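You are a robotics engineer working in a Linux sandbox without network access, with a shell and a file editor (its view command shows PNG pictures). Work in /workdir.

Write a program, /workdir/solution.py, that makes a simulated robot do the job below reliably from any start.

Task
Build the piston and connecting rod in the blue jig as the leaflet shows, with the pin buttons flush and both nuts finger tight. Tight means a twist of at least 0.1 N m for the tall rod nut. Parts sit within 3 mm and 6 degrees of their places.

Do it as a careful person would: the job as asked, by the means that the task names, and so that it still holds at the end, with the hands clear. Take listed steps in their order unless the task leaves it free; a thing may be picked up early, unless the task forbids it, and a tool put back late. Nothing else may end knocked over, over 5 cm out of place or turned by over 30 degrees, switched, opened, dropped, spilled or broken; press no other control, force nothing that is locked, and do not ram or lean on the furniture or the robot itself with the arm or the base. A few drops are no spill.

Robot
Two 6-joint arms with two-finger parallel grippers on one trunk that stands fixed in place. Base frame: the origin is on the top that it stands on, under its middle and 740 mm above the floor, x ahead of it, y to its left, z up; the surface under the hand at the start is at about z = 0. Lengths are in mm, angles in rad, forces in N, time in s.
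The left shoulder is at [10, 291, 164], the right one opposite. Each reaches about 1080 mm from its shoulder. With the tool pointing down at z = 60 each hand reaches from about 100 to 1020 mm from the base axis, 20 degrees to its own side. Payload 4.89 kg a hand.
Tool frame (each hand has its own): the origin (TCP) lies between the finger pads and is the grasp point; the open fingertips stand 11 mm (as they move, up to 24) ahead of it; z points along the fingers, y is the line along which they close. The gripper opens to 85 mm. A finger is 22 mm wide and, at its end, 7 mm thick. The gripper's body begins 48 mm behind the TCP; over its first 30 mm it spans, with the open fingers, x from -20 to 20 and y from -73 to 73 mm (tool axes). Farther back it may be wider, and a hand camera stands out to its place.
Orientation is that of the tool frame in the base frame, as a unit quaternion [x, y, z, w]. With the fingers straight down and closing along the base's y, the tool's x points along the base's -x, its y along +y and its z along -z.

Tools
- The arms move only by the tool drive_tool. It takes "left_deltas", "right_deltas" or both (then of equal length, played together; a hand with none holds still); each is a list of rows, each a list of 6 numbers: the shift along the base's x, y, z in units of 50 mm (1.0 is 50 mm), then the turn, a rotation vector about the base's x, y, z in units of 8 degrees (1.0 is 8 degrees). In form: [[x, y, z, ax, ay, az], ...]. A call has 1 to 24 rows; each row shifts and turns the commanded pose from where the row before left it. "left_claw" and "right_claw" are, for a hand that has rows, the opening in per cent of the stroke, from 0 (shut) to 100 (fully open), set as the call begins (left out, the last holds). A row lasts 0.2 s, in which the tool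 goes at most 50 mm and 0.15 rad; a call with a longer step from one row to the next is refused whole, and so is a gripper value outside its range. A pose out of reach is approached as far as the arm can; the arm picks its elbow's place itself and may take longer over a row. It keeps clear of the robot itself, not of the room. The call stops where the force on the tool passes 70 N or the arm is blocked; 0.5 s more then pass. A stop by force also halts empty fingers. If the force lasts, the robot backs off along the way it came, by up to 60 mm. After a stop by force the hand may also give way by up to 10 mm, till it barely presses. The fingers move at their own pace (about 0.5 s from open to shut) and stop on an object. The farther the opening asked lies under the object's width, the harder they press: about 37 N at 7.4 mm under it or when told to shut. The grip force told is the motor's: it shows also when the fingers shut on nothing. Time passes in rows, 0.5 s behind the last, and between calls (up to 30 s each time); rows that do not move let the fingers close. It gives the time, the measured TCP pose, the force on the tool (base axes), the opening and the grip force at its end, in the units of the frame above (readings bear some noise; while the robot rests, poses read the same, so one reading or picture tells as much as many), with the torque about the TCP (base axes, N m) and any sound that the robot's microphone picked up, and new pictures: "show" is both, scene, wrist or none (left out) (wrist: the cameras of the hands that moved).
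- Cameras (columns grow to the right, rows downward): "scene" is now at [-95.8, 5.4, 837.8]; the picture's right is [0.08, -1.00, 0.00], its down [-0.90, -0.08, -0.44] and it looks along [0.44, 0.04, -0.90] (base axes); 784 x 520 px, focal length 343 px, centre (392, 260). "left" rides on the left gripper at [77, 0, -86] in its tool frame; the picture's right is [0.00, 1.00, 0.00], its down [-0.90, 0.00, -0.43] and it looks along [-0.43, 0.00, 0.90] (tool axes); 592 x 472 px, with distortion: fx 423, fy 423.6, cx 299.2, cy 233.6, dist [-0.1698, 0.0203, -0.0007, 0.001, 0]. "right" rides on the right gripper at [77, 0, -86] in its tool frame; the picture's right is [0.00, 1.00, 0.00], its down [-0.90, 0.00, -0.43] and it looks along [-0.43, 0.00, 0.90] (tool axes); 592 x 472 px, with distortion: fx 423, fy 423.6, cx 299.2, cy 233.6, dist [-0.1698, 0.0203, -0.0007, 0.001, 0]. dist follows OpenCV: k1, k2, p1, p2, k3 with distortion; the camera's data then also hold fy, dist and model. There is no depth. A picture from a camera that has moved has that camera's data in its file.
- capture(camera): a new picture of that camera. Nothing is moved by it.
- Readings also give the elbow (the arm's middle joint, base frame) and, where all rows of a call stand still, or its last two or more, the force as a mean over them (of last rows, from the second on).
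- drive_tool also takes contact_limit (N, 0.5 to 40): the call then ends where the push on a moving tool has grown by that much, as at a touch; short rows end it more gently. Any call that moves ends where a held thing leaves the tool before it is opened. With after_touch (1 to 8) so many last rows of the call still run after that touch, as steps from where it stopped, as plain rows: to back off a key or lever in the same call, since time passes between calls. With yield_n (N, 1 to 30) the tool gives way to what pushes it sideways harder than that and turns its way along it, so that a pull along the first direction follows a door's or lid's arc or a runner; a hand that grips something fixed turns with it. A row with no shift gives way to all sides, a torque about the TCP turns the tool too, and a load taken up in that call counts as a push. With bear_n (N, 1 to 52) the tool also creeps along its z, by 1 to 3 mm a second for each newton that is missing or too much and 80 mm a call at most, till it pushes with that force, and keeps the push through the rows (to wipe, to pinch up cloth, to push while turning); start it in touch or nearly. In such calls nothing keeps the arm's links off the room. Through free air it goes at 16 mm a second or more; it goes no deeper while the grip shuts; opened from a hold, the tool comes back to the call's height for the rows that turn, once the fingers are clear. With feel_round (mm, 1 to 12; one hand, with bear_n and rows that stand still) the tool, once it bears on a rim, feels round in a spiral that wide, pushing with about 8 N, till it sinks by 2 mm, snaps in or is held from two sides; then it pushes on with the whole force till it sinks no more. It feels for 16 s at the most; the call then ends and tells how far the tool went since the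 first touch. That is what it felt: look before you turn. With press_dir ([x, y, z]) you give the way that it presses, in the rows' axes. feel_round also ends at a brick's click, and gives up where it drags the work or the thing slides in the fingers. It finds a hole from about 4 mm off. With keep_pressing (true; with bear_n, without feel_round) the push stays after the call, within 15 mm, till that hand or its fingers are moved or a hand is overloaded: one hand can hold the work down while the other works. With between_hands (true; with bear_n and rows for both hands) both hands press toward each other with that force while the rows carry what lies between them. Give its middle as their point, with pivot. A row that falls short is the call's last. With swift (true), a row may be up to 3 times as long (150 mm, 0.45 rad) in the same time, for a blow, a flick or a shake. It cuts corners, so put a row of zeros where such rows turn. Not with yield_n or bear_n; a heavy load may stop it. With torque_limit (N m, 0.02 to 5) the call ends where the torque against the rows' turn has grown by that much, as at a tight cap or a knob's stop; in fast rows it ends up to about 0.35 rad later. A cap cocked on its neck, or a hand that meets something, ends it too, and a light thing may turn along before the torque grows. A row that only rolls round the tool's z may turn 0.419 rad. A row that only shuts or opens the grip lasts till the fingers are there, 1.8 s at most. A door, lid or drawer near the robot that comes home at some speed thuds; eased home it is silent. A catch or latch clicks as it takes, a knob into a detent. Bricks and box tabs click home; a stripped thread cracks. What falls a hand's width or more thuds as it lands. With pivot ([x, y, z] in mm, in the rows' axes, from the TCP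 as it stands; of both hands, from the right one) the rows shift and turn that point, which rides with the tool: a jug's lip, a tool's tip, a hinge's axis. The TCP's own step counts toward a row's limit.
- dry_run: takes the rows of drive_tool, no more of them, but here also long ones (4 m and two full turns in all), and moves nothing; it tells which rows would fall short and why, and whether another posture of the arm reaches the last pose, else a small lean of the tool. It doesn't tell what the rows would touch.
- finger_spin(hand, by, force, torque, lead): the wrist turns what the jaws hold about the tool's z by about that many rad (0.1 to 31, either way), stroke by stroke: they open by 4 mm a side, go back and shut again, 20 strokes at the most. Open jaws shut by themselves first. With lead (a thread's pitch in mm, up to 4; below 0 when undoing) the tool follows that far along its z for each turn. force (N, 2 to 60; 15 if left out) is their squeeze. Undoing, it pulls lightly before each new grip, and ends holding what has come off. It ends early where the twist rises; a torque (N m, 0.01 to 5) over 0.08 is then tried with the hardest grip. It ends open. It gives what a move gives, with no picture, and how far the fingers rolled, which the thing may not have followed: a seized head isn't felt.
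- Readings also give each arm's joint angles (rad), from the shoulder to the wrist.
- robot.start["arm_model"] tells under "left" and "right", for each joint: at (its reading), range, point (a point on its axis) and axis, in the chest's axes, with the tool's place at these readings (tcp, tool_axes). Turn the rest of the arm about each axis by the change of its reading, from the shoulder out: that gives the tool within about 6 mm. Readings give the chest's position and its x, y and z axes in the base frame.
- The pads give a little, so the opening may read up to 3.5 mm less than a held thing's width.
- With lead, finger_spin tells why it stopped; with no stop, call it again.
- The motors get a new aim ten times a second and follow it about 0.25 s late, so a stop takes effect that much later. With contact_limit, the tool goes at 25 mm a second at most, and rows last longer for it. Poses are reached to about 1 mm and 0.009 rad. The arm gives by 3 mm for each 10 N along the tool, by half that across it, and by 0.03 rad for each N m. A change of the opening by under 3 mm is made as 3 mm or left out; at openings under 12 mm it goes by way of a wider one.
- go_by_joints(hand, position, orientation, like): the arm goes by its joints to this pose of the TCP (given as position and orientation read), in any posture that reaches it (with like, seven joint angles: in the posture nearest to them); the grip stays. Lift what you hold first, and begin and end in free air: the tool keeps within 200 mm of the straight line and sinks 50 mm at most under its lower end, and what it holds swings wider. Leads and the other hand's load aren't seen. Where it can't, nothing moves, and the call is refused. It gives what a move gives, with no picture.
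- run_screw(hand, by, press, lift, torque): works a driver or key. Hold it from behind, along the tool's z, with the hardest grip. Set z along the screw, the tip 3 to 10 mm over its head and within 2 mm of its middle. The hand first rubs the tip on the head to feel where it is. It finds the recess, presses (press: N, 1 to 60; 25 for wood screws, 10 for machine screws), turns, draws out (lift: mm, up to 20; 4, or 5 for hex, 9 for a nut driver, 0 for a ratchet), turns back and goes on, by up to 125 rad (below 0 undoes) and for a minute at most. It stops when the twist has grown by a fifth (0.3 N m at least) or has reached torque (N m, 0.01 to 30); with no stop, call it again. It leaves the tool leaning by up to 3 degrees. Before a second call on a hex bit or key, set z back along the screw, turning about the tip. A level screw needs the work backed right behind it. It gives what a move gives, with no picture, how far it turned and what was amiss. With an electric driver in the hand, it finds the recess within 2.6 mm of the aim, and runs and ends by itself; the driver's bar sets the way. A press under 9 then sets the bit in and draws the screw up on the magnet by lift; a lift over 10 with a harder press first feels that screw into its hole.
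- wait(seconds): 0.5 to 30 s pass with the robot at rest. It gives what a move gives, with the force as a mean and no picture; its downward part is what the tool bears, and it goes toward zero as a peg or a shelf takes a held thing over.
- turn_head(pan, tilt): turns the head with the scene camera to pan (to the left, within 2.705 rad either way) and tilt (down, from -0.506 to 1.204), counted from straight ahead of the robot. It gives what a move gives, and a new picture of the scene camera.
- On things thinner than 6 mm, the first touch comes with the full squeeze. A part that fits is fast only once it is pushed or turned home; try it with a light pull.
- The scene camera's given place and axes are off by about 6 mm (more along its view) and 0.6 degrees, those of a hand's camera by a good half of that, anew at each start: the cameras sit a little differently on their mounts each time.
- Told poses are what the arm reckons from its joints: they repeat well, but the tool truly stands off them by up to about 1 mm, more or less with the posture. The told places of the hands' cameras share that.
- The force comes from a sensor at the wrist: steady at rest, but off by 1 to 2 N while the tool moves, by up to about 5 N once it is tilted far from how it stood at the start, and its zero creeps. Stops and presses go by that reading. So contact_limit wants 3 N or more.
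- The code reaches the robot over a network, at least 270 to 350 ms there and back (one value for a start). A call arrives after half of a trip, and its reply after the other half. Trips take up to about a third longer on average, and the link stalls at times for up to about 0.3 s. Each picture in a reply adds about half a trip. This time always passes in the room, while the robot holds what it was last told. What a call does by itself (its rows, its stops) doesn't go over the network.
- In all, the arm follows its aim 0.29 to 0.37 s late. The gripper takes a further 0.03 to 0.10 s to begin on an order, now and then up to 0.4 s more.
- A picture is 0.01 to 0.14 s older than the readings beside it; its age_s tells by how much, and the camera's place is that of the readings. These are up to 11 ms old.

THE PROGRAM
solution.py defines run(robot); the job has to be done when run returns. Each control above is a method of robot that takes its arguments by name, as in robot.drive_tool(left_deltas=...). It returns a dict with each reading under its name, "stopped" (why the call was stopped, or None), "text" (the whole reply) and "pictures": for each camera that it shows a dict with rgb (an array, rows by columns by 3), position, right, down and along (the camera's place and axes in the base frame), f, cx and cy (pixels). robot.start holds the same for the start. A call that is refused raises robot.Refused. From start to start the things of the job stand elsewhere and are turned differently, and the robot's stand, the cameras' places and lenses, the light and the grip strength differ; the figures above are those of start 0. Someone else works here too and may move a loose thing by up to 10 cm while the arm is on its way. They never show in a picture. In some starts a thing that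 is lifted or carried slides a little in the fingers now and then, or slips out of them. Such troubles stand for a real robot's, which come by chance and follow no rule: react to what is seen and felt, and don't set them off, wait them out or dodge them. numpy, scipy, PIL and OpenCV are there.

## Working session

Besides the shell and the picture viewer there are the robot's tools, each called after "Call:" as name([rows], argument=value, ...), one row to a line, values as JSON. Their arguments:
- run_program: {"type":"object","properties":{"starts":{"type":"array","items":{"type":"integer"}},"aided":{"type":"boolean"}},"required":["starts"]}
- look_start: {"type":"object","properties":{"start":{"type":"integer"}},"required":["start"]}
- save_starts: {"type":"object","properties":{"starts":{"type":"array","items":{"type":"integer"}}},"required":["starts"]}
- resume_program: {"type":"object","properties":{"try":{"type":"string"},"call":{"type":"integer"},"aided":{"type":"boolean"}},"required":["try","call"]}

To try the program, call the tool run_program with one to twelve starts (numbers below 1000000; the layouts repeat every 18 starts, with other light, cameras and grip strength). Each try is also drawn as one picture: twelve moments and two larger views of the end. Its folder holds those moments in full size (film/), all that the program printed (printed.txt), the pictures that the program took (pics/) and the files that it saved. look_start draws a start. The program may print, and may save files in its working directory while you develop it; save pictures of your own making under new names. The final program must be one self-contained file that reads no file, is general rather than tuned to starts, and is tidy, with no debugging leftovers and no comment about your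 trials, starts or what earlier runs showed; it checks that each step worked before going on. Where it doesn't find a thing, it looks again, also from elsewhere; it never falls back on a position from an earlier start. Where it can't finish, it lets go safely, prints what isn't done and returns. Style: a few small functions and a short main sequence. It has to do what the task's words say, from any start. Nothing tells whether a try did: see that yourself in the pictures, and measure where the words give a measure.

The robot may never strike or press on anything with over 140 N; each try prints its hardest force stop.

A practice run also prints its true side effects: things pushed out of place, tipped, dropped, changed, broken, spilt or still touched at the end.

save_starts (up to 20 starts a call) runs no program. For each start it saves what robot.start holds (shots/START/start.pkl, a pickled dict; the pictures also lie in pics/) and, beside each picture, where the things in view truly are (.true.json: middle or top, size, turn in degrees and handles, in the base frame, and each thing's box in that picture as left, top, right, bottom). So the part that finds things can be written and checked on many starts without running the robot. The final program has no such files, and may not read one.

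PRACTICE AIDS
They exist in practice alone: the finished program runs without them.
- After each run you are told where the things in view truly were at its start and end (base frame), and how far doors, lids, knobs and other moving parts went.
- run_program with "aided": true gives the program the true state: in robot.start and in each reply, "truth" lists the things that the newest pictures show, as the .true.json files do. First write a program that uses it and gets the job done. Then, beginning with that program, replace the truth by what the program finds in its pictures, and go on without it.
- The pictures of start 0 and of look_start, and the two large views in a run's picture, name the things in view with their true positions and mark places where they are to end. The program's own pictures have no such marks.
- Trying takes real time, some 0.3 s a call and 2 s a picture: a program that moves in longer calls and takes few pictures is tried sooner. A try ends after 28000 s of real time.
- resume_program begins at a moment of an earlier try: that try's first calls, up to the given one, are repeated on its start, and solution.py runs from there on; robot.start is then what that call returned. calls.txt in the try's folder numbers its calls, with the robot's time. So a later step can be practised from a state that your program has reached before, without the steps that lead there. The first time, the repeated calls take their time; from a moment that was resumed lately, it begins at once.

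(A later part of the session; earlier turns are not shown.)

```bash
cd /workdir && cat src/60_plan.py src/90_main.py
```

```text
# ---------------------------------------------------------------- choosing grasps

# A grasp is the tool's pose in a part's frame, with the part's width there and the opening to come with.
Grasp = namedtuple("Grasp", "pose width opening cost")
# A goal is a pose for a part, the way from there to where it sets out, and the things to take sight on.
Goal = namedtuple("Goal", "pose way guides cost")

UP = np.array([0.0, 0, 1])
HOVER, SPARE, MOST_TILT, SEATING_TILT = 40, 8, 56, 33
HALF_TURNS = [UPRIGHT, turn("z", 180)]
ROLLS = [turn("y", angle) for angle in range(0, 360, 30)]
ROUND_ABOUT = {"pin": 1, "button": 1, "gauge": 1, "nut": 2}
SYMMETRIES = {"piston": HALF_TURNS, "rod": HALF_TURNS, "shell": HALF_TURNS, "cap": HALF_TURNS, "button": ROLLS,
              "pin": [a @ b for a in HALF_TURNS for b in ROLLS], "gauge": [a @ b for a in HALF_TURNS for b in ROLLS],
              "nut": [turn("z", angle) for angle in range(0, 360, 60)]}


def pinch(point, yaw, width, depths, offsets=(0,), cost=0, lean=0, first=0):
    """Yields the grasps all round a closing line, which runs along y unless it is turned by `yaw` or `lean`.

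    The tips go past the point by one of the depths (the deeper, the more sliding the grasp outlasts),
    and the pads are set off to the side by one of the offsets."""
    line = frame(point) @ turn("z", yaw) @ turn("x", lean) @ DOWN
    for swing, depth, offset, flip in product(np.arange(first, 360, 15), depths, offsets, HALF_TURNS):
        pose = line @ turn("y", swing) @ shift(offset, 0, depth - tip_reach(width)) @ flip
        for spare, extra in ((14, 0), (7, 10)):
            yield Grasp(pose, width, min(width + spare, WIDE_OPEN), cost + extra + abs(offset) + 3 * (depths[0] - depth))


PINCHES = {
    "piston": [((0, 0, z), yaw, 56, (16, 8), (0,), abs(yaw) / 2) for z in (38, 12) for yaw in (0, -20, 20, -55, 55, 90)],
    "rod": [((0, 0, 12), 90, 64.8, (9,)), ((0, 0, -10), 90, 74, (3,), (0, -8, 8), 20)],
    "pin": [((0, -14.5, 0), 90, 14, (9,), (-7, 7)), ((0, -13, 0), 90, 14, (4,), (-7, 7), 20)],
    "button": [((0, 1.4, 0), 90, 14, (5,), (-8.5, 8.5), 0, 0, 7.5),
               ((0, 2, 0), 90, 14, (2.5,), (-8.5, 8.5), 20, 0, 7.5), ((0, 13.5, 0), 90, 7.7, (2,), (-7, 0, 7), 60)],
    "shell": [((x, 0, z), 0, 25.2, (9, 2.2), (0, -7, 7), abs(x)) for x, z in arc(20, 210, 330, 5)],
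    "gauge": [((0, 0, 0), 0, 26, (5,)), ((0, -6, 0), 90, 33.4, (4,), (0, -7, 7), 30)],
    "cap": [((0, 0, 10), 90, 73.4, (7, 3), (0, -8, 8)), ((0, 0, 14), 90, 73.4, (3,), (-4, 4), 20),
            ((0, 0, 29), 0, 20, (4,), (0,), 10), ((0, 0, 31), 0, 20, (4,), (0, -7, 7), 18),
            ((0, 0, 25.1), 0, 19.3, (6,), (0,), 20, 90)],
    "nut": [((0, 0, 11.5), 0, 13, (7.5, 4), (0, -7, 7)), ((0, 0, 10), 90, 15, (3, 0), (0, -7, 7), 60),
            ((0, 0, 11.5), 90, 15, (0,), (-3.5, 3.5), 70),
            *(((0, 0, 11.5), yaw, 14.4, (4, 1), (-7, 7), 80) for yaw in (-15, 15)),
            *(((0, 0, 10), yaw, 14, (0,), (-3, 3), 150, lean) for yaw in (-12, 12) for lean in (-2, 2))],
}


@cache
def grasps_of(kind):
    grasps = (grasp._replace(pose=same @ grasp.pose)
              for way in PINCHES[kind] for grasp in pinch(*way) for same in SYMMETRIES[kind])
    return list({(np.round(grasp.pose * 20).astype(int).tobytes(), grasp.opening): grasp for grasp in grasps}.values())


def variants(name, goals):
    """The goals in all turns in which the part looks the same."""
    return [goal._replace(pose=goal.pose @ same) for goal in goals for same in SYMMETRIES[kind_of(name)]]


def tilts(parts, grasps, most):
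    """The tool's tilt for each pose of a part and each grasp; infinite if too much, or if a tip meets the table."""
    x, y, z, height = np.einsum("mi,nij->jmn", np.array(parts)[:, 2], [grasp.pose for grasp in grasps])
    width = np.array([grasp.width for grasp in grasps])
    lowest = height + z * tip_reach(width) - 11 * abs(x) - (width / 2 + 7.5) * abs(y)
    angles = np.degrees(np.arccos(np.clip(-z, -1, 1)))
    return np.where((angles < most) & (lowest > -1), angles, np.inf)


def goal_costs(part, goals, grasps, slack=0):
    """For each goal and each grasp, the cost of taking a part there, leaving aside what is in the way."""
    most = [[slack + (SEATING_TILT if goal.guides else MOST_TILT)] for goal in goals]
    return (tilts([goal.pose for goal in goals], grasps, most)
            + [[goal.cost + 0.05 * apart(part, goal.pose)[1]] for goal in goals])


def taking_cost(room, cleared, tool, grasp, least):
    """The cost of a tight fit on the way down to a part, and with the jaws shut on it."""
    hover = tool @ shift(z=-HOVER)
    cost = room.crowding([tool, tool @ shift(z=-15), hover, shift(z=60) @ hover], grasp.opening, least)
    return cost + cleared.crowding([tool], grasp.width, least) if cost < np.inf else cost


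def putting_cost(room, goal, grip, width, least=0.3):
    """The cost of a tight fit at a goal, and of a camera that looks against the way in."""
    tool = goal.pose @ grip
    way_in = [frame(share * goal.way) @ tool for share in (0, 1, 0.5, 0.2)]
    way_out = [tool, tool @ shift(z=-HOVER), shift(z=60) @ tool @ shift(z=-HOVER)]
    cost = room.crowding(way_in, width, least) + 30 * max(-tool[:2, 0] @ unit(goal.way)[:2], 0)
    return cost + room.crowding(way_out, min(width + SPARE, WIDE_OPEN), least) if cost < np.inf else cost


def best_goals(room, goals, costs, grasp, least=0.3):
    """Yields the goals that a grasp serves, each with its whole cost, the best first."""
    options = [(costs[index], goals[index]) for index in np.argsort(costs)[:40]]
    return cheapest(options, lambda goal: putting_cost(room, goal, grasp.pose, grasp.width, least))


def plans(cell, name, goals, arms, least=0.3):
    """Yields arm, grasp and goal by which a part can be taken to a goal: the best first, and no two alike."""
    def surcharge(arm, grasp, costs):
        cost = taking_cost(*rooms[arm], part @ grasp.pose, grasp, least)
        if cost < np.inf:
            cost += next(best_goals(rooms[arm][1], goals, costs, grasp), [np.inf])[0] - costs.min()
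        return cost

    part, goals, grasps = cell.things[name], variants(name, goals), grasps_of(kind_of(name))
    taking = [(tilt + grasp.cost, grasp) for tilt, grasp in zip(tilts([part], grasps, MOST_TILT)[0], grasps) if tilt < np.inf]
    putting = goal_costs(part, goals, [grasp for _, grasp in taking]).T if taking else []
    options = ((cost + costs.min() + effort(arm, part[:3, 3]), arm, grasp, costs)
               for (cost, grasp), costs in zip(taking, putting) for arm in arms)
    rooms, offered = {arm: (cell.room(arm), cell.room(arm, without=[name])) for arm in arms}, set()
    for _, arm, grasp, costs in cheapest(options, surcharge):
        for _, goal in islice(best_goals(rooms[arm][1], goals, costs, grasp), 2):
            likeness = arm, np.round(np.array([part, goal.pose]) @ grasp.pose * (3, 3, 3, 0.02)).astype(int).tobytes()
            if likeness not in offered:
                offered.add(likeness)
                yield arm, grasp, goal


def placings(cell, arm, goals):
    """Yields the goals that the held part can be taken to, the best first."""
    goals, grasp = variants(arm.holds, goals), Grasp(arm.grip, arm.width, arm.width, 0)
    costs = goal_costs(arm.pose @ inv(arm.grip), goals, [grasp], slack=4)[:, 0]
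    return (goal for _, goal in best_goals(cell.room(arm), goals, costs, grasp, -1))


def spare_goals(cell, name, final):
    """Places to set a part down at, in order to take it anew: the better, the more it lies as it finally shall.

    Their costs hold some chance, so that a second attempt differs from the first."""
    def tightness(points, radius):
        free = cdist(points, taken[:, :points.shape[1]]).min(1) - radius
        return 2000 / np.clip(free, 0.1, 70)

    kind, shape = kind_of(name), shape_of(name)
    attitudes = [LYING_BUTTON, TOPPLING_BUTTON] if kind == "button" else [attitude for attitude, _ in RESTS[kind]]
    taken = np.concatenate([skin_at(*thing) for thing in cell.things.items() if thing[0] != name])
    spots = np.mgrid[150:411:20, -330:331:20].reshape(2, -1).T
    costs = tightness(spots, norm(np.ptp(shape.triangles, axis=(0, 1))) / 2) + 0.1 * norm(spots - (330, 0), axis=1)
    goals = []
    while costs.min() < 200 and len(goals) < 150:
        spot, cost = spots[costs.argmin()], costs.min()
        costs[norm(spots - spot, axis=1) < 90] = np.inf
        for attitude, yaw in product(attitudes, range(0, 360, 30)):
            pose = shift(*spot) @ turn("z", yaw) @ resting(shape, attitude)
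            top = max(((pose @ same)[:3, :3] @ final.pose[2, :3] for same in SYMMETRIES[kind]), key=lambda v: v[2])
            next_hand = pose[:3, 3] + 130 * unit(top + UP)
            goals.append(Goal(pose, 25 * UP, [], cost + 2.5 * np.degrees(np.arccos(np.clip(top[2], -1, 1)))
                              + min(tightness(next_hand[None], 40)[0], 100) + cell.chance.uniform(0, 15)))
    if name in KEPT and kind != "button" and KEPT[name][0] in cell.things:
        holder, seat = KEPT[name]
        goals.append(Goal(cell.things[holder] @ seat, (115 if kind == "rod" else 35) * UP, [holder], 30))
    return goals


# ---------------------------------------------------------------- the job

def recover(cell):
    for arm in cell.arms:
        with suppress(Setback):
            check_hold(cell, arm)
        if arm.holds is None and arm.opening == 0:
            arm.set_jaws(arm.width + 4)
        arm.back_off()


def persist(cell, step, *parts):
    """Repeats a step until it tells that it is done."""
    trouble = "it would not come right"
    for _ in range(12):
        try:
            if step(cell, *parts):
                return
        except (Setback, cell.robot.Refused) as setback:
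            trouble = setback
            note("SETBACK", setback)  # dev
            recover(cell)
    raise Unfinished(trouble)


def clear_hands(cell):
    """Sets down what is still held and parks both arms."""
    for arm in cell.arms:
        if arm.holds is not None:
            set_aside(cell, arm)
    for arm in sorted(cell.arms, key=lambda arm: -arm.aim[2, 3]):
        park(cell, arm)
    return True


def run(robot):
    cell = Cell(robot)
    steps = [("finding the things", survey), ("piston", install, "piston"), ("rod", install, "rod"),
             ("pin", fit_pin), ("pin buttons", fit_buttons),
             *((part, install, part) for part in ("lower shell", "gauge", "upper shell", "cap")),
             ("first nut", fit_nut, "first nut"), ("pressing the shaken buttons back", fit_buttons),
             ("second nut", fit_nut, "second nut"), ("pressing the buttons flush", fit_buttons)]
    steps = resumed(cell, steps)  # dev
    try:
        while steps:
            checkpoint(cell, steps)  # dev
            persist(cell, *steps[0][1:])
            steps.pop(0)
    except Unfinished as reason:
        print(f"Stopped, as {reason}. Not done: {', '.join(step[0] for step in steps)}.")
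        note("UNFINISHED", reason)  # dev
        recover(cell)
    try:
        persist(cell, clear_hands)
    except Unfinished:
        print("The hands could not be taken clear.")
```

```bash
cd /workdir && cat src/10_geometry.py src/20_models.py src/25_robot.py
```

```text
"""Builds the piston and connecting rod in the blue jig, in the leaflet's order.

Lengths are in mm and angles in degrees; a pose is a 4 x 4 matrix. In the frames of the jig and of
the parts, x runs from tower to tower, y along the white line and z up.
"""
import heapq
from collections import namedtuple
from contextlib import suppress
from functools import cache, cached_property
from itertools import chain, islice, product

import cv2
import numpy as np
from numpy.linalg import inv, norm
from scipy.spatial import Delaunay, KDTree
from scipy.spatial.distance import cdist
from scipy.spatial.transform import Rotation


class Setback(Exception):
    """Something went wrong that another attempt may put right."""


class Unfinished(Exception):
    """The job cannot go on."""


# ---------------------------------------------------------------- poses

def frame(position=(0, 0, 0), axes=np.eye(3)):
    pose = np.eye(4)
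    pose[:3, :3], pose[:3, 3] = axes, position
    return pose


def shift(x=0, y=0, z=0):
    return frame((x, y, z))


def twist(v):
    """The pose for a shift v[:3] and a rotation vector v[3:]."""
    return frame(v[:3], cv2.Rodrigues(np.radians(np.asarray(v[3:], float)))[0])


def turn(axis, angle):
    return twist(np.eye(6)[3 + "xyz".index(axis)] * angle)


def step_between(a, b):
    """The shift and the rotation vector, along the base's axes, that lead from pose a to pose b."""
    return np.r_[b[:3, 3] - a[:3, 3], np.degrees(Rotation.from_matrix(b[:3, :3] @ a[:3, :3].T).as_rotvec())]


def stepped(pose, step):
    return frame(pose[:3, 3] + step[:3], twist(step)[:3, :3] @ pose[:3, :3])


def apart(a, b):
    """The distance and the angle between two poses."""
    step = step_between(a, b)
    return norm(step[:3]), norm(step[3:])


def line(a, b, pace=45):
    """The poses on the straight way from a to b, each a row of the drive tool from the last."""
    step = step_between(a, b)
    count = int(max(1, np.ceil(norm(step[:3]) / pace), np.ceil(norm(step[3:]) / 8.2)))
    return [stepped(a, step * k / count) for k in range(1, count + 1)]


def raised(pose, height):
    return shift(z=max(height - pose[2, 3], 0)) @ pose


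def apply(pose, points):
    return np.asarray(points, float) @ pose[:3, :3].T + pose[:3, 3]


def unit(v):
    return v / (norm(v, axis=-1, keepdims=True) + 1e-12)


def heading(v):
    return np.degrees(np.arctan2(v[1], v[0]))


def wrap(angle, period=360):
    return (angle + period / 2) % period - period / 2


# ---------------------------------------------------------------- shapes

class Shape:
    """A solid, as edges (two ends, the normals of the two faces) and as triangles that hide things."""

    def __init__(self, edges=(), sharp=(), triangles=()):
        self.edges = np.asarray(edges, float).reshape(-1, 4, 3)
        self.sharp = np.asarray(sharp, bool)
        self.triangles = np.asarray(triangles, float).reshape(-1, 3, 3)

    def __add__(self, other):
        return Shape(np.r_[self.edges, other.edges], np.r_[self.sharp, other.sharp],
                     np.r_[self.triangles, other.triangles])

    def at(self, pose):
        edges = self.edges @ pose[:3, :3].T
        edges[:, :2] += pose[:3, 3]
        return Shape(edges, self.sharp, apply(pose, self.triangles))

    def twice(self):
        return self + self.at(turn("z", 180))

    def cloud(self, gap):
        """Points about `gap` apart all over the skin."""
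        a, b, c = self.triangles.transpose(1, 0, 2)
        corners = np.repeat(self.triangles, 1 + (2 * norm(np.cross(b - a, c - a), axis=1) / gap ** 2).astype(int), 0)
        points = np.einsum("ij,ijk->ik", np.random.default_rng(0).dirichlet([0.6] * 3, len(corners)), corners)
        return points[np.unique(np.round(points / gap) @ (1e8, 1e4, 1), return_index=True)[1]]


def loft(rings, ends=True):
    """The skin over closed outlines that run anticlockwise as seen from the last of them."""
    a = np.asarray(rings, float)
    b = np.roll(a, -1, 1)
    side = unit(np.cross(b[1:] - a[:-1], a[1:] - b[:-1]))
    axis = unit(np.cross(a - a.mean(1, keepdims=True), b - a).sum((0, 1)))
    end = np.broadcast_to(axis, a[:1].shape)
    face = np.r_[-end, side, end]
    edges = np.r_[np.stack([a, b, face[:-1], face[1:]], 2).reshape(-1, 4, 3),
                  np.stack([a[:-1], a[1:], side, np.roll(side, 1, 1)], 2).reshape(-1, 4, 3)]
    triangles = [np.stack([a[:-1], b[:-1], b[1:]], 2), np.stack([a[:-1], b[1:], a[1:]], 2)]
    for ring in (a[0], a[-1]) if ends else ():
        flat = (ring @ np.linalg.svd(axis[None])[2][1:].T).astype(np.float32)
        triangles += [ring[t] for t in Delaunay(flat, qhull_options="QJ").simplices
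                      if cv2.pointPolygonTest(flat, flat[t].mean(0).tolist(), False) > 0]
    sharp = (edges[:, 2] * edges[:, 3]).sum(1) < np.cos(np.radians(35))
    return Shape(edges, sharp, np.concatenate([t.reshape(-1, 3, 3) for t in triangles]))


def box(x0, x1, y0, y1, z0, z1):
    return loft([[(x0, y0, z), (x1, y0, z), (x1, y1, z), (x0, y1, z)] for z in (z0, z1)])


def arc(radius, start, end, count):
    return [(radius * np.cos(a), radius * np.sin(a)) for a in np.radians(np.linspace(start, end, count))]


def lathe(profile, sides=24, ends=True):
    """A (radius, z) profile turned about z."""
    return loft([[(x, y, z) for x, y in arc(r, 0, 360, sides + 1)[:-1]] for r, z in profile], ends)


def slab(outline, y0, y1):
    """An anticlockwise (x, z) outline drawn out along y."""
    return loft([[(x, y, z) for x, z in outline] for y in (y1, y0)])


def bar(a, b, radius):
    """A round bar from a to b with its ends drawn out."""
    along = np.linalg.svd((b - a)[None])[2][::-1].T
    length = (b - a) @ along[:, 2]
    ends = sorted([-0.7 * radius * np.sign(length), length + 0.7 * radius * np.sign(length)])
    return lathe([(radius, z) for z in ends], 8).at(frame(a, along))


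def stroke(points, normals):
    """A line on a face: a painted mark or a hole's rim."""
    points = np.asarray(points, float)
    normals = np.broadcast_to(normals, points.shape)[:-1]
    return Shape(np.stack([points[:-1], points[1:], normals, normals], 1), np.ones(len(normals)))


def rim(radius, z, facing=1):
    return stroke([(x, y, z) for x, y in arc(radius, 0, 360, 21)], (0, 0, facing))


# ---------------------------------------------------------------- the things of the job

ALONG_Y = turn("x", -90)
PISTON_RADIUS, PIN_HALF, STUD_X, STUD_TOP, CAP_SEAT = 28.0, 21.2, 28.6, 33.2, 19.8
JIG_FLOOR, PIN_LEVEL, SPLIT_LEVEL = 36.0, 62.9, 151.0


def jig_shape():
    cheek = [(10.5, 131), (16.9, 131), (16.9, 142.8), (12.5, 142.8), (10.5, 138.2)]
    half = (slab([(35.6, 10), (50, 10), (50, 131), (31.1, 131), (31.1, 120.1), (35.6, 120.1)], -16.9, 16.9)
            + slab([(37.6, 131), (50, 131), (50, 142.8), (39.7, 142.8), (37.6, 138.2)], -10.5, 10.5)
            + slab(cheek, 31.1, 50).at(turn("z", -90)) + slab(cheek, -50, -31.1).at(turn("z", 90)))
    for side in (-1, 1):
        half += lathe([(5.8, 10), (5.8, 13.8)], 6).at(shift(55.4, side * 51.3))
        half += stroke([(side * 1.2, 35.2, 10.05), (side * 1.2, 61, 10.05)], (0, 0, 1))
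    return (half.twice() + box(-65.6, 65.6, -61.8, 61.8, 0, 10) + box(-35.1, 35.1, -35.1, 35.1, 10, JIG_FLOOR)
            + lathe([(33.9, JIG_FLOOR), (33.9, 41.9), (30, 41.9), (30, JIG_FLOOR)], 40, False))


def piston_shape():
    x, z = np.array(arc(8.2, 0, 360, 25)).T
    y = np.sqrt(PISTON_RADIUS ** 2 - x * x)
    boss = lathe([(7.5, 10.6), (12, 10.6), (12, 24.6)], 20, False).at(shift(z=26.9) @ ALONG_Y)
    bore = stroke(np.c_[x, y + 0.05, z + 26.9], unit(np.c_[x, y, 0 * x]))
    wall = lathe([(PISTON_RADIUS, 0), (PISTON_RADIUS, 48), (24.6, 48), (24.6, 8)], 40, False)
    return wall + (boss + bore).twice() + Shape(triangles=lathe([(27, 0), (27, 8)], 12).triangles)


def rod_shape():
    big_end = slab([(-37, 0), (-37, -19.8)] + arc(24.5, 234, 306, 7) + [(37, -19.8), (37, 0)]
                   + arc(19.2, 360, 180, 15), -10, 10)
    shank = slab([(-11.8, -22), (-7, -79), (7, -79), (11.8, -22)], -5.5, 5.5)
    eye = lathe([(8, -9.2), (12.1, -9.2), (12.1, 9.2), (8, 9.2)], 20, False).at(shift(z=-88) @ ALONG_Y)
    stud = lathe([(3.85, 0), (3.85, STUD_TOP - 1.5), (2.75, STUD_TOP)], 14).at(shift(STUD_X))
    return big_end + shank + eye + stud.twice()


def pin_shape():
    profile = [(4.2, -PIN_HALF), (6.4, -PIN_HALF), (7.05, 1.4 - PIN_HALF)]
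    return lathe(profile + [(r, -z) for r, z in profile[::-1]], 24, False).at(ALONG_Y) + Shape(
        triangles=lathe([(6, 2 - PIN_HALF), (6, PIN_HALF - 2)], 8).at(ALONG_Y).triangles)


def shell_shape():
    def band(inner, outer, y0, y1):
        return slab(arc(outer, 180, 360, 15) + arc(inner, 360, 180, 15), y0, y1)
    return band(16.9, 19, -11.1, 11.1) + band(16.9, 23.5, 11.1, 12.6).twice()


def cap_shape():
    half = [(36.7, 0), (36.7, CAP_SEAT)] + arc(24.8, 53, 69, 3) + [(8.9, 34.8)]
    holes = (rim(4.4, CAP_SEAT + 0.05) + rim(4.4, -0.05, -1)).at(shift(STUD_X)).twice()
    return slab(half + [(-x, z) for x, z in half[::-1]] + arc(19, 180, 0, 15), -9.8, 9.8) + holes


def nut_shape():
    hexagon = lathe([(7.55, 2), (7.55, 15.4)], 6)
    return lathe([(8.3, 0), (8.3, 1.5), (6.5, 2.3)], 20) + hexagon + rim(4.1, 15.45) + rim(4.1, -0.05, -1)


def rack_shape():
    post = (box(27.3, 47.9, -19.7, 19.7, 9.8, 95) + box(38, 47.9, -19.7, 19.7, 95, 102)
            + box(27.3, 38, 11.7, 19.7, 95, 102) + box(27.3, 38, -19.7, -11.7, 95, 102))
    return box(-52, 52, -34, 34, 0, 9.8) + post.twice()


def vee_block(x, y, half, top, mouth, thick):
    outline = [(-half, 12), (half, 12), (half, top), (mouth, top), (0, top - mouth), (-mouth, top), (-half, top)]
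    return slab(outline, -thick / 2, thick / 2).at(shift(x, y))


def button_post(x, y):
    return box(x - 9, x + 9, y - 6, y + 6, 12, 47)


SHAPES = {
    "jig": jig_shape(),
    "rack": rack_shape(),
    "pin board": box(-55, 55, -48, 48, 0, 12) + vee_block(28, 0, 17, 37.4, 9, 12) + button_post(-30, 12.2),
    "bearing board": (box(-85, 85, -95, 95, 0, 12) + vee_block(45, 55, 26.8, 39.3, 18.7, 14)
                      + vee_block(45, -5, 29, 38.7, 21, 14) + button_post(-55, 72.4)),
    "stand": lathe([(50, 0), (50, 48), (36, 50), (36, 92)]) + box(-130, 74, -27, 27, 92, 108),
    "leaflet": slab([(-96, 4), (80, 4), (60, 269), (56, 269)], -210, 210),
    "piston": piston_shape(),
    "rod": rod_shape(),
    "pin": pin_shape(),
    "button": lathe([(6, 0), (7, 1), (7, 5), (3.85, 5), (3.85, 16), (3, 17)], 20).at(ALONG_Y),
    "shell": shell_shape(),
    "gauge": lathe([(16.7, -13), (16.7, 13)], 32).at(ALONG_Y),
    "cap": cap_shape(),
    "nut": nut_shape(),
}

# Where the holders keep their parts.
KEPT = {
    "rod": ("rack", shift(z=114.5)),
    "pin": ("pin board", shift(28, 0, 38.3)),
    "first button": ("pin board", shift(-30, -0.8, 37.4) @ turn("x", 4)),
    "second button": ("bearing board", shift(-55, 59.4, 37.4) @ turn("x", 4)),
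    "lower shell": ("bearing board", shift(45, -5, 44.3)),
    "gauge": ("bearing board", shift(45, 55, 44.3)),
    "upper shell": ("bearing board", shift(45, -60, 12) @ turn("y", 180)),
}


def kind_of(name):
    return name if name in SHAPES else name.split()[-1]


def shape_of(name):
    return SHAPES[kind_of(name)]


@cache
def skin(kind, fine):
    """Balls (x, y, z, radius) that cover a thing: mere points if fine, else few and with some slack."""
    size = norm(np.ptp(SHAPES[kind].triangles, axis=(0, 1)))
    gap = max(1.2, size / 150) if fine else max(7, size / 25)
    points = SHAPES[kind].cloud(gap)
    return np.c_[points, np.full(len(points), 0 if fine else 0.6 * gap)]


def skin_at(name, pose, fine=False):
    balls = skin(kind_of(name), fine)
    return np.c_[apply(pose, balls[:, :3]), balls[:, 3]]


# ---------------------------------------------------------------- the robot's shape

SIDES = {"left": 1, "right": -1}
ARM_BASE = np.array([60.0, 420.0, 164.0])
UPPER_ARM, FOREARM, SIDE_STEP, WRIST_LINK, HAND_LENGTH, WIDE_OPEN = 425, 392, 134, 100, 242, 85
DOWN = turn("y", 180)
CAMERA = frame((77, 0, -86), np.array([[0, 1, 0], [-0.9019, 0, -0.432], [-0.432, 0, 0.9019]]).T)
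MAST = (np.array([11.0, 0, 107]), np.array([-170.0, 0, 830]), 20)
HUGE = 1e8
TABLE = np.array([[0, 0, -HUGE, HUGE]])


def tip_reach(opening):
    """How far the fingertips stand ahead of the TCP."""
    return np.sqrt(57.5 ** 2 - (opening / 2 - 5.5) ** 2) - 33


def hand_boxes(opening):
    """Half of the hand, as x, y and z ranges in the tool's frame: pad, its back, knuckle, palm, links, camera."""
    y, tip = opening / 2, tip_reach(opening)
    return np.array([(-11, 11, y, y + 7.5, tip - 37.5, tip), (-7.5, 7.5, y + 7.5, y + 13.5, tip - 45, tip - 6),
                     (-19, 19, y + 2, y + 33, tip - 60, tip - 40), (-20, 20, 0, 41, -80, -48),
                     (-15, 15, 41, max(62, y + 31), -78, -48), (-55, 101, 0, 16, -120, -84)])


def finger_shape(opening):
    """What the hand's own camera sees of it."""
    y, tip = opening / 2, tip_reach(opening)
    link = loft([[(x, b + d, z) for x, d in ((-20, 0), (20, 0), (20, 24), (-20, 24))]
                 for b, z in ((3, -80), (y + 1, tip - 40))])
    return (box(*hand_boxes(opening)[0]) + box(-8, 8, y + 7.5, y + 14.5, tip - 40, tip - 5)
            + box(-19, 19, y + 2, y + 35, tip - 60, tip - 36) + link).twice()


def mirrored(pose, side):
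    mirror = np.diag([1, SIDES[side], 1, 1])
    return mirror @ pose @ mirror


def posture_of(side, pose):
    """The arm's swing, the wrist's reach and height from the shoulder, and the hand's pitch, lean and roll."""
    pose = mirrored(pose, side)
    x, z = pose[:3, 0], pose[:3, 2]
    wrist = pose[:3, 3] - HAND_LENGTH * z - ARM_BASE
    swing = np.arctan2(wrist[1], wrist[0]) + np.arcsin(min(SIDE_STEP / norm(wrist[:2]), 1))
    ahead, outward = np.array([[np.cos(swing), np.sin(swing), 0], [-np.sin(swing), np.cos(swing), 0]])
    link = unit(np.cross(z, outward))
    wrist -= WRIST_LINK * link
    hand = np.arctan2(-link[2], link @ ahead), np.arcsin(z @ outward), np.arctan2(np.cross(link, x) @ z, -link @ x)
    return np.r_[np.degrees(swing), wrist @ ahead, wrist[2], np.degrees(hand)]


def pose_of(side, posture):
    swing, reach, height, pitch, lean, roll = posture
    wrist = frame(ARM_BASE) @ turn("z", swing) @ shift(reach, -SIDE_STEP, height) @ turn("y", pitch)
    hand = shift(WRIST_LINK) @ turn("x", lean) @ turn("z", roll) @ DOWN @ shift(z=HAND_LENGTH)
    return mirrored(wrist @ hand, side)


def within_range(posture):
    _, reach, height, _, _, roll = posture
    return abs(roll) < 171 and reach > 0 and 157 < np.hypot(reach, height) < 795


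def links(side, pose):
    """The arm as bars (two ends, radius): base, shoulder, upper arm, elbow, forearm, wrist, hand."""
    swing, reach, height = posture_of(side, pose)[:3]
    span = np.hypot(reach, height)
    rise = np.arctan2(height, reach) + np.arccos(
        np.clip((UPPER_ARM ** 2 + span ** 2 - FOREARM ** 2) / (2 * UPPER_ARM * span), -1, 1))
    x, z = UPPER_ARM * np.cos(rise), UPPER_ARM * np.sin(rise)
    joints = [(0, 0, -164), (0, 0, 0), (0, -138, 0), (x, -138, z), (x, -7, z), (reach, -7, height),
              (reach, -SIDE_STEP, height)]
    joints = np.r_[apply(frame(ARM_BASE) @ turn("z", swing), joints) * (1, SIDES[side], 1),
                   apply(pose, [(0, 0, -HAND_LENGTH), (0, 0, -115)])]
    hand = apply(pose, [(0, -48, -52), (0, 48, -52), (-30, 0, -100), (82, 0, -100), (0, 0, -52), (0, 0, 5)])
    return list(zip(joints, joints[1:], (75, 64, 55, 60, 45, 42, 42, 40))) + list(zip(hand[::2], hand[1::2], [24] * 3))


def balls_along(bars):
    return np.concatenate([np.linspace(np.r_[a, radius], np.r_[b, radius], 2 + int(norm(b - a) / radius))
                           for a, b, radius in bars])


def box_gaps(boxes, pose, balls):
    """The least distance from each box of a hand at `pose`, or from its mirror image, to the balls."""
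    points = (balls[:, :3] - pose[:3, 3]) @ pose[:3, :3]
    points[:, 1] = abs(points[:, 1])
    out = np.maximum(boxes[:, None, 0::2] - points, points - boxes[:, None, 1::2])
    return (norm(np.maximum(out, 0), axis=2) + np.minimum(out.max(2), 0) - balls[:, 3]).min(1, initial=99)


def ball_gap(some, others):
    return (cdist(some[:, :3], others[:, :3]) - some[:, 3:] - others[:, 3]).min(initial=99)


def swing_limits(side, pose, things):
    """How far an arm can swing before its shoulder's housing meets something tall, or might."""
    swing = posture_of(side, pose)[0]
    if "rack" not in things:
        return -165, max(swing, -5) + 1
    balls = np.concatenate([skin_at(*thing) for thing in things.items()])
    tall = balls[balls[:, 2] > 105, :2] * (1, SIDES[side]) - ARM_BASE[:2]
    met = heading(tall[norm(tall, axis=1) < 222].T) + 90
    return min(met[met < swing].max(initial=-185) + 20, swing - 1), max(met[met >= swing].min(initial=185) - 20, swing + 1)


class Room:
    """What one arm has to keep clear of: the things, the wall behind the leaflet, the mast and the other arm."""

    def __init__(self, side, things, swings, other_links):
        self.side, self.things, self.swings, self.known = side, {"stand": np.eye(4), **things}, swings, {}
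        leaflet = things["leaflet"][0, 3]
        wall = (leaflet + np.sign(leaflet) * (120 + HUGE), 0, 0, HUGE)
        self.bounds = np.r_[[wall], balls_along([MAST] + other_links)]
        self.rough = np.concatenate([TABLE] + [skin_at(*thing) for thing in self.things.items()])

    @cached_property
    def fine(self):
        points = [skin_at(*thing, True)[:, :3] for thing in self.things.items()]
        return KDTree(np.concatenate([np.zeros((0, 3))] + points), balanced_tree=False)

    def clearance(self, pose, opening, load=None):
        """How near the hand and its load come to the things; -99 where the arm cannot stand so."""
        posture = posture_of(self.side, pose)
        if not (within_range(posture) and self.swings[0] < posture[0] < self.swings[1]):
            return -99
        boxes = hand_boxes(opening) if load is None else np.r_[hand_boxes(opening), [load]]
        bars = links(self.side, pose)
        arm = balls_along(bars[2:8])[3:]
        if min(*box_gaps(boxes, pose, np.r_[self.bounds, balls_along(bars[:3])]), ball_gap(arm, self.bounds)) < 12:
            return -99
        near = self.rough[norm(self.rough[:, :3] - pose[:3, 3], axis=1) - self.rough[:, 3] < 220]
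        gaps = np.r_[box_gaps(boxes, pose, near), ball_gap(arm, self.rough[::3]) + 3]
        for index in np.flatnonzero(gaps[:-1] < 4) if gaps.min() > -9 else ():
            gaps[index] = min(self.fine_gap(boxes[index], pose), 8)
        return gaps.min()

    def fine_gap(self, box, pose):
        middles = apply(pose, box.reshape(3, 2).mean(1) * [(1, 1, 1), (1, -1, 1)])
        near = self.fine.query_ball_point(middles, norm(box[1::2] - box[::2]) / 2 + 6)
        points = self.fine.data[np.concatenate(near).astype(int)]
        return box_gaps(box[None], pose, np.r_[TABLE, np.c_[points, np.zeros(len(points))]])[0]

    def crowding(self, poses, opening, least=0.3):
        """The cost of a tight fit at these poses: infinite where less than `least` is left."""
        cost = 0
        for pose in poses:
            key = np.round(pose * 50).astype(int).tobytes(), opening
                self.known[key] = self.clearance(pose, opening)
            if self.known[key] < least:
                return np.inf
            cost = max(cost, 60 / (1 + self.known[key]) if self.known[key] > 0 else 60 - 60 * self.known[key])
        return cost

    def route(self, start, goal, opening, load):
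        """The lowest clear way up, across and down to the goal, or None."""
        roll = posture_of(self.side, start)[5]
        start = start @ turn("z", SIDES[self.side] * (roll - np.clip(roll, -170, 170)))
        for height in np.arange(max(min(start[2, 3], goal[2, 3]), 110), 600, 30):
            top = raised(goal, height)
            way = [raised(start, height)] + across_to(self.side, raised(start, height), top)
            if all(self.clearance(pose, opening, load) > 22 for pose in way[len(way) // 2::-1] + way[len(way) // 2:]):
                clear = all(self.clearance(pose, opening) > 0 for pose in line(top, goal, 30))
                return way + [top, goal] if clear else None
        return None


def across_to(side, start, goal):
    """The poses on the way from posture to posture, which leads round the base and unwinds the wrist."""
    a, b = posture_of(side, start), posture_of(side, goal)
    poses = [pose_of(side, posture) for posture in np.linspace(a, b, 9)]
    count = max(max(apart(p, q) / np.array([44, 8])) for p, q in zip(poses, poses[1:]))
    return [pose_of(side, posture) for posture in np.linspace(a, b, 2 + int(8 * count))[1:]]
```

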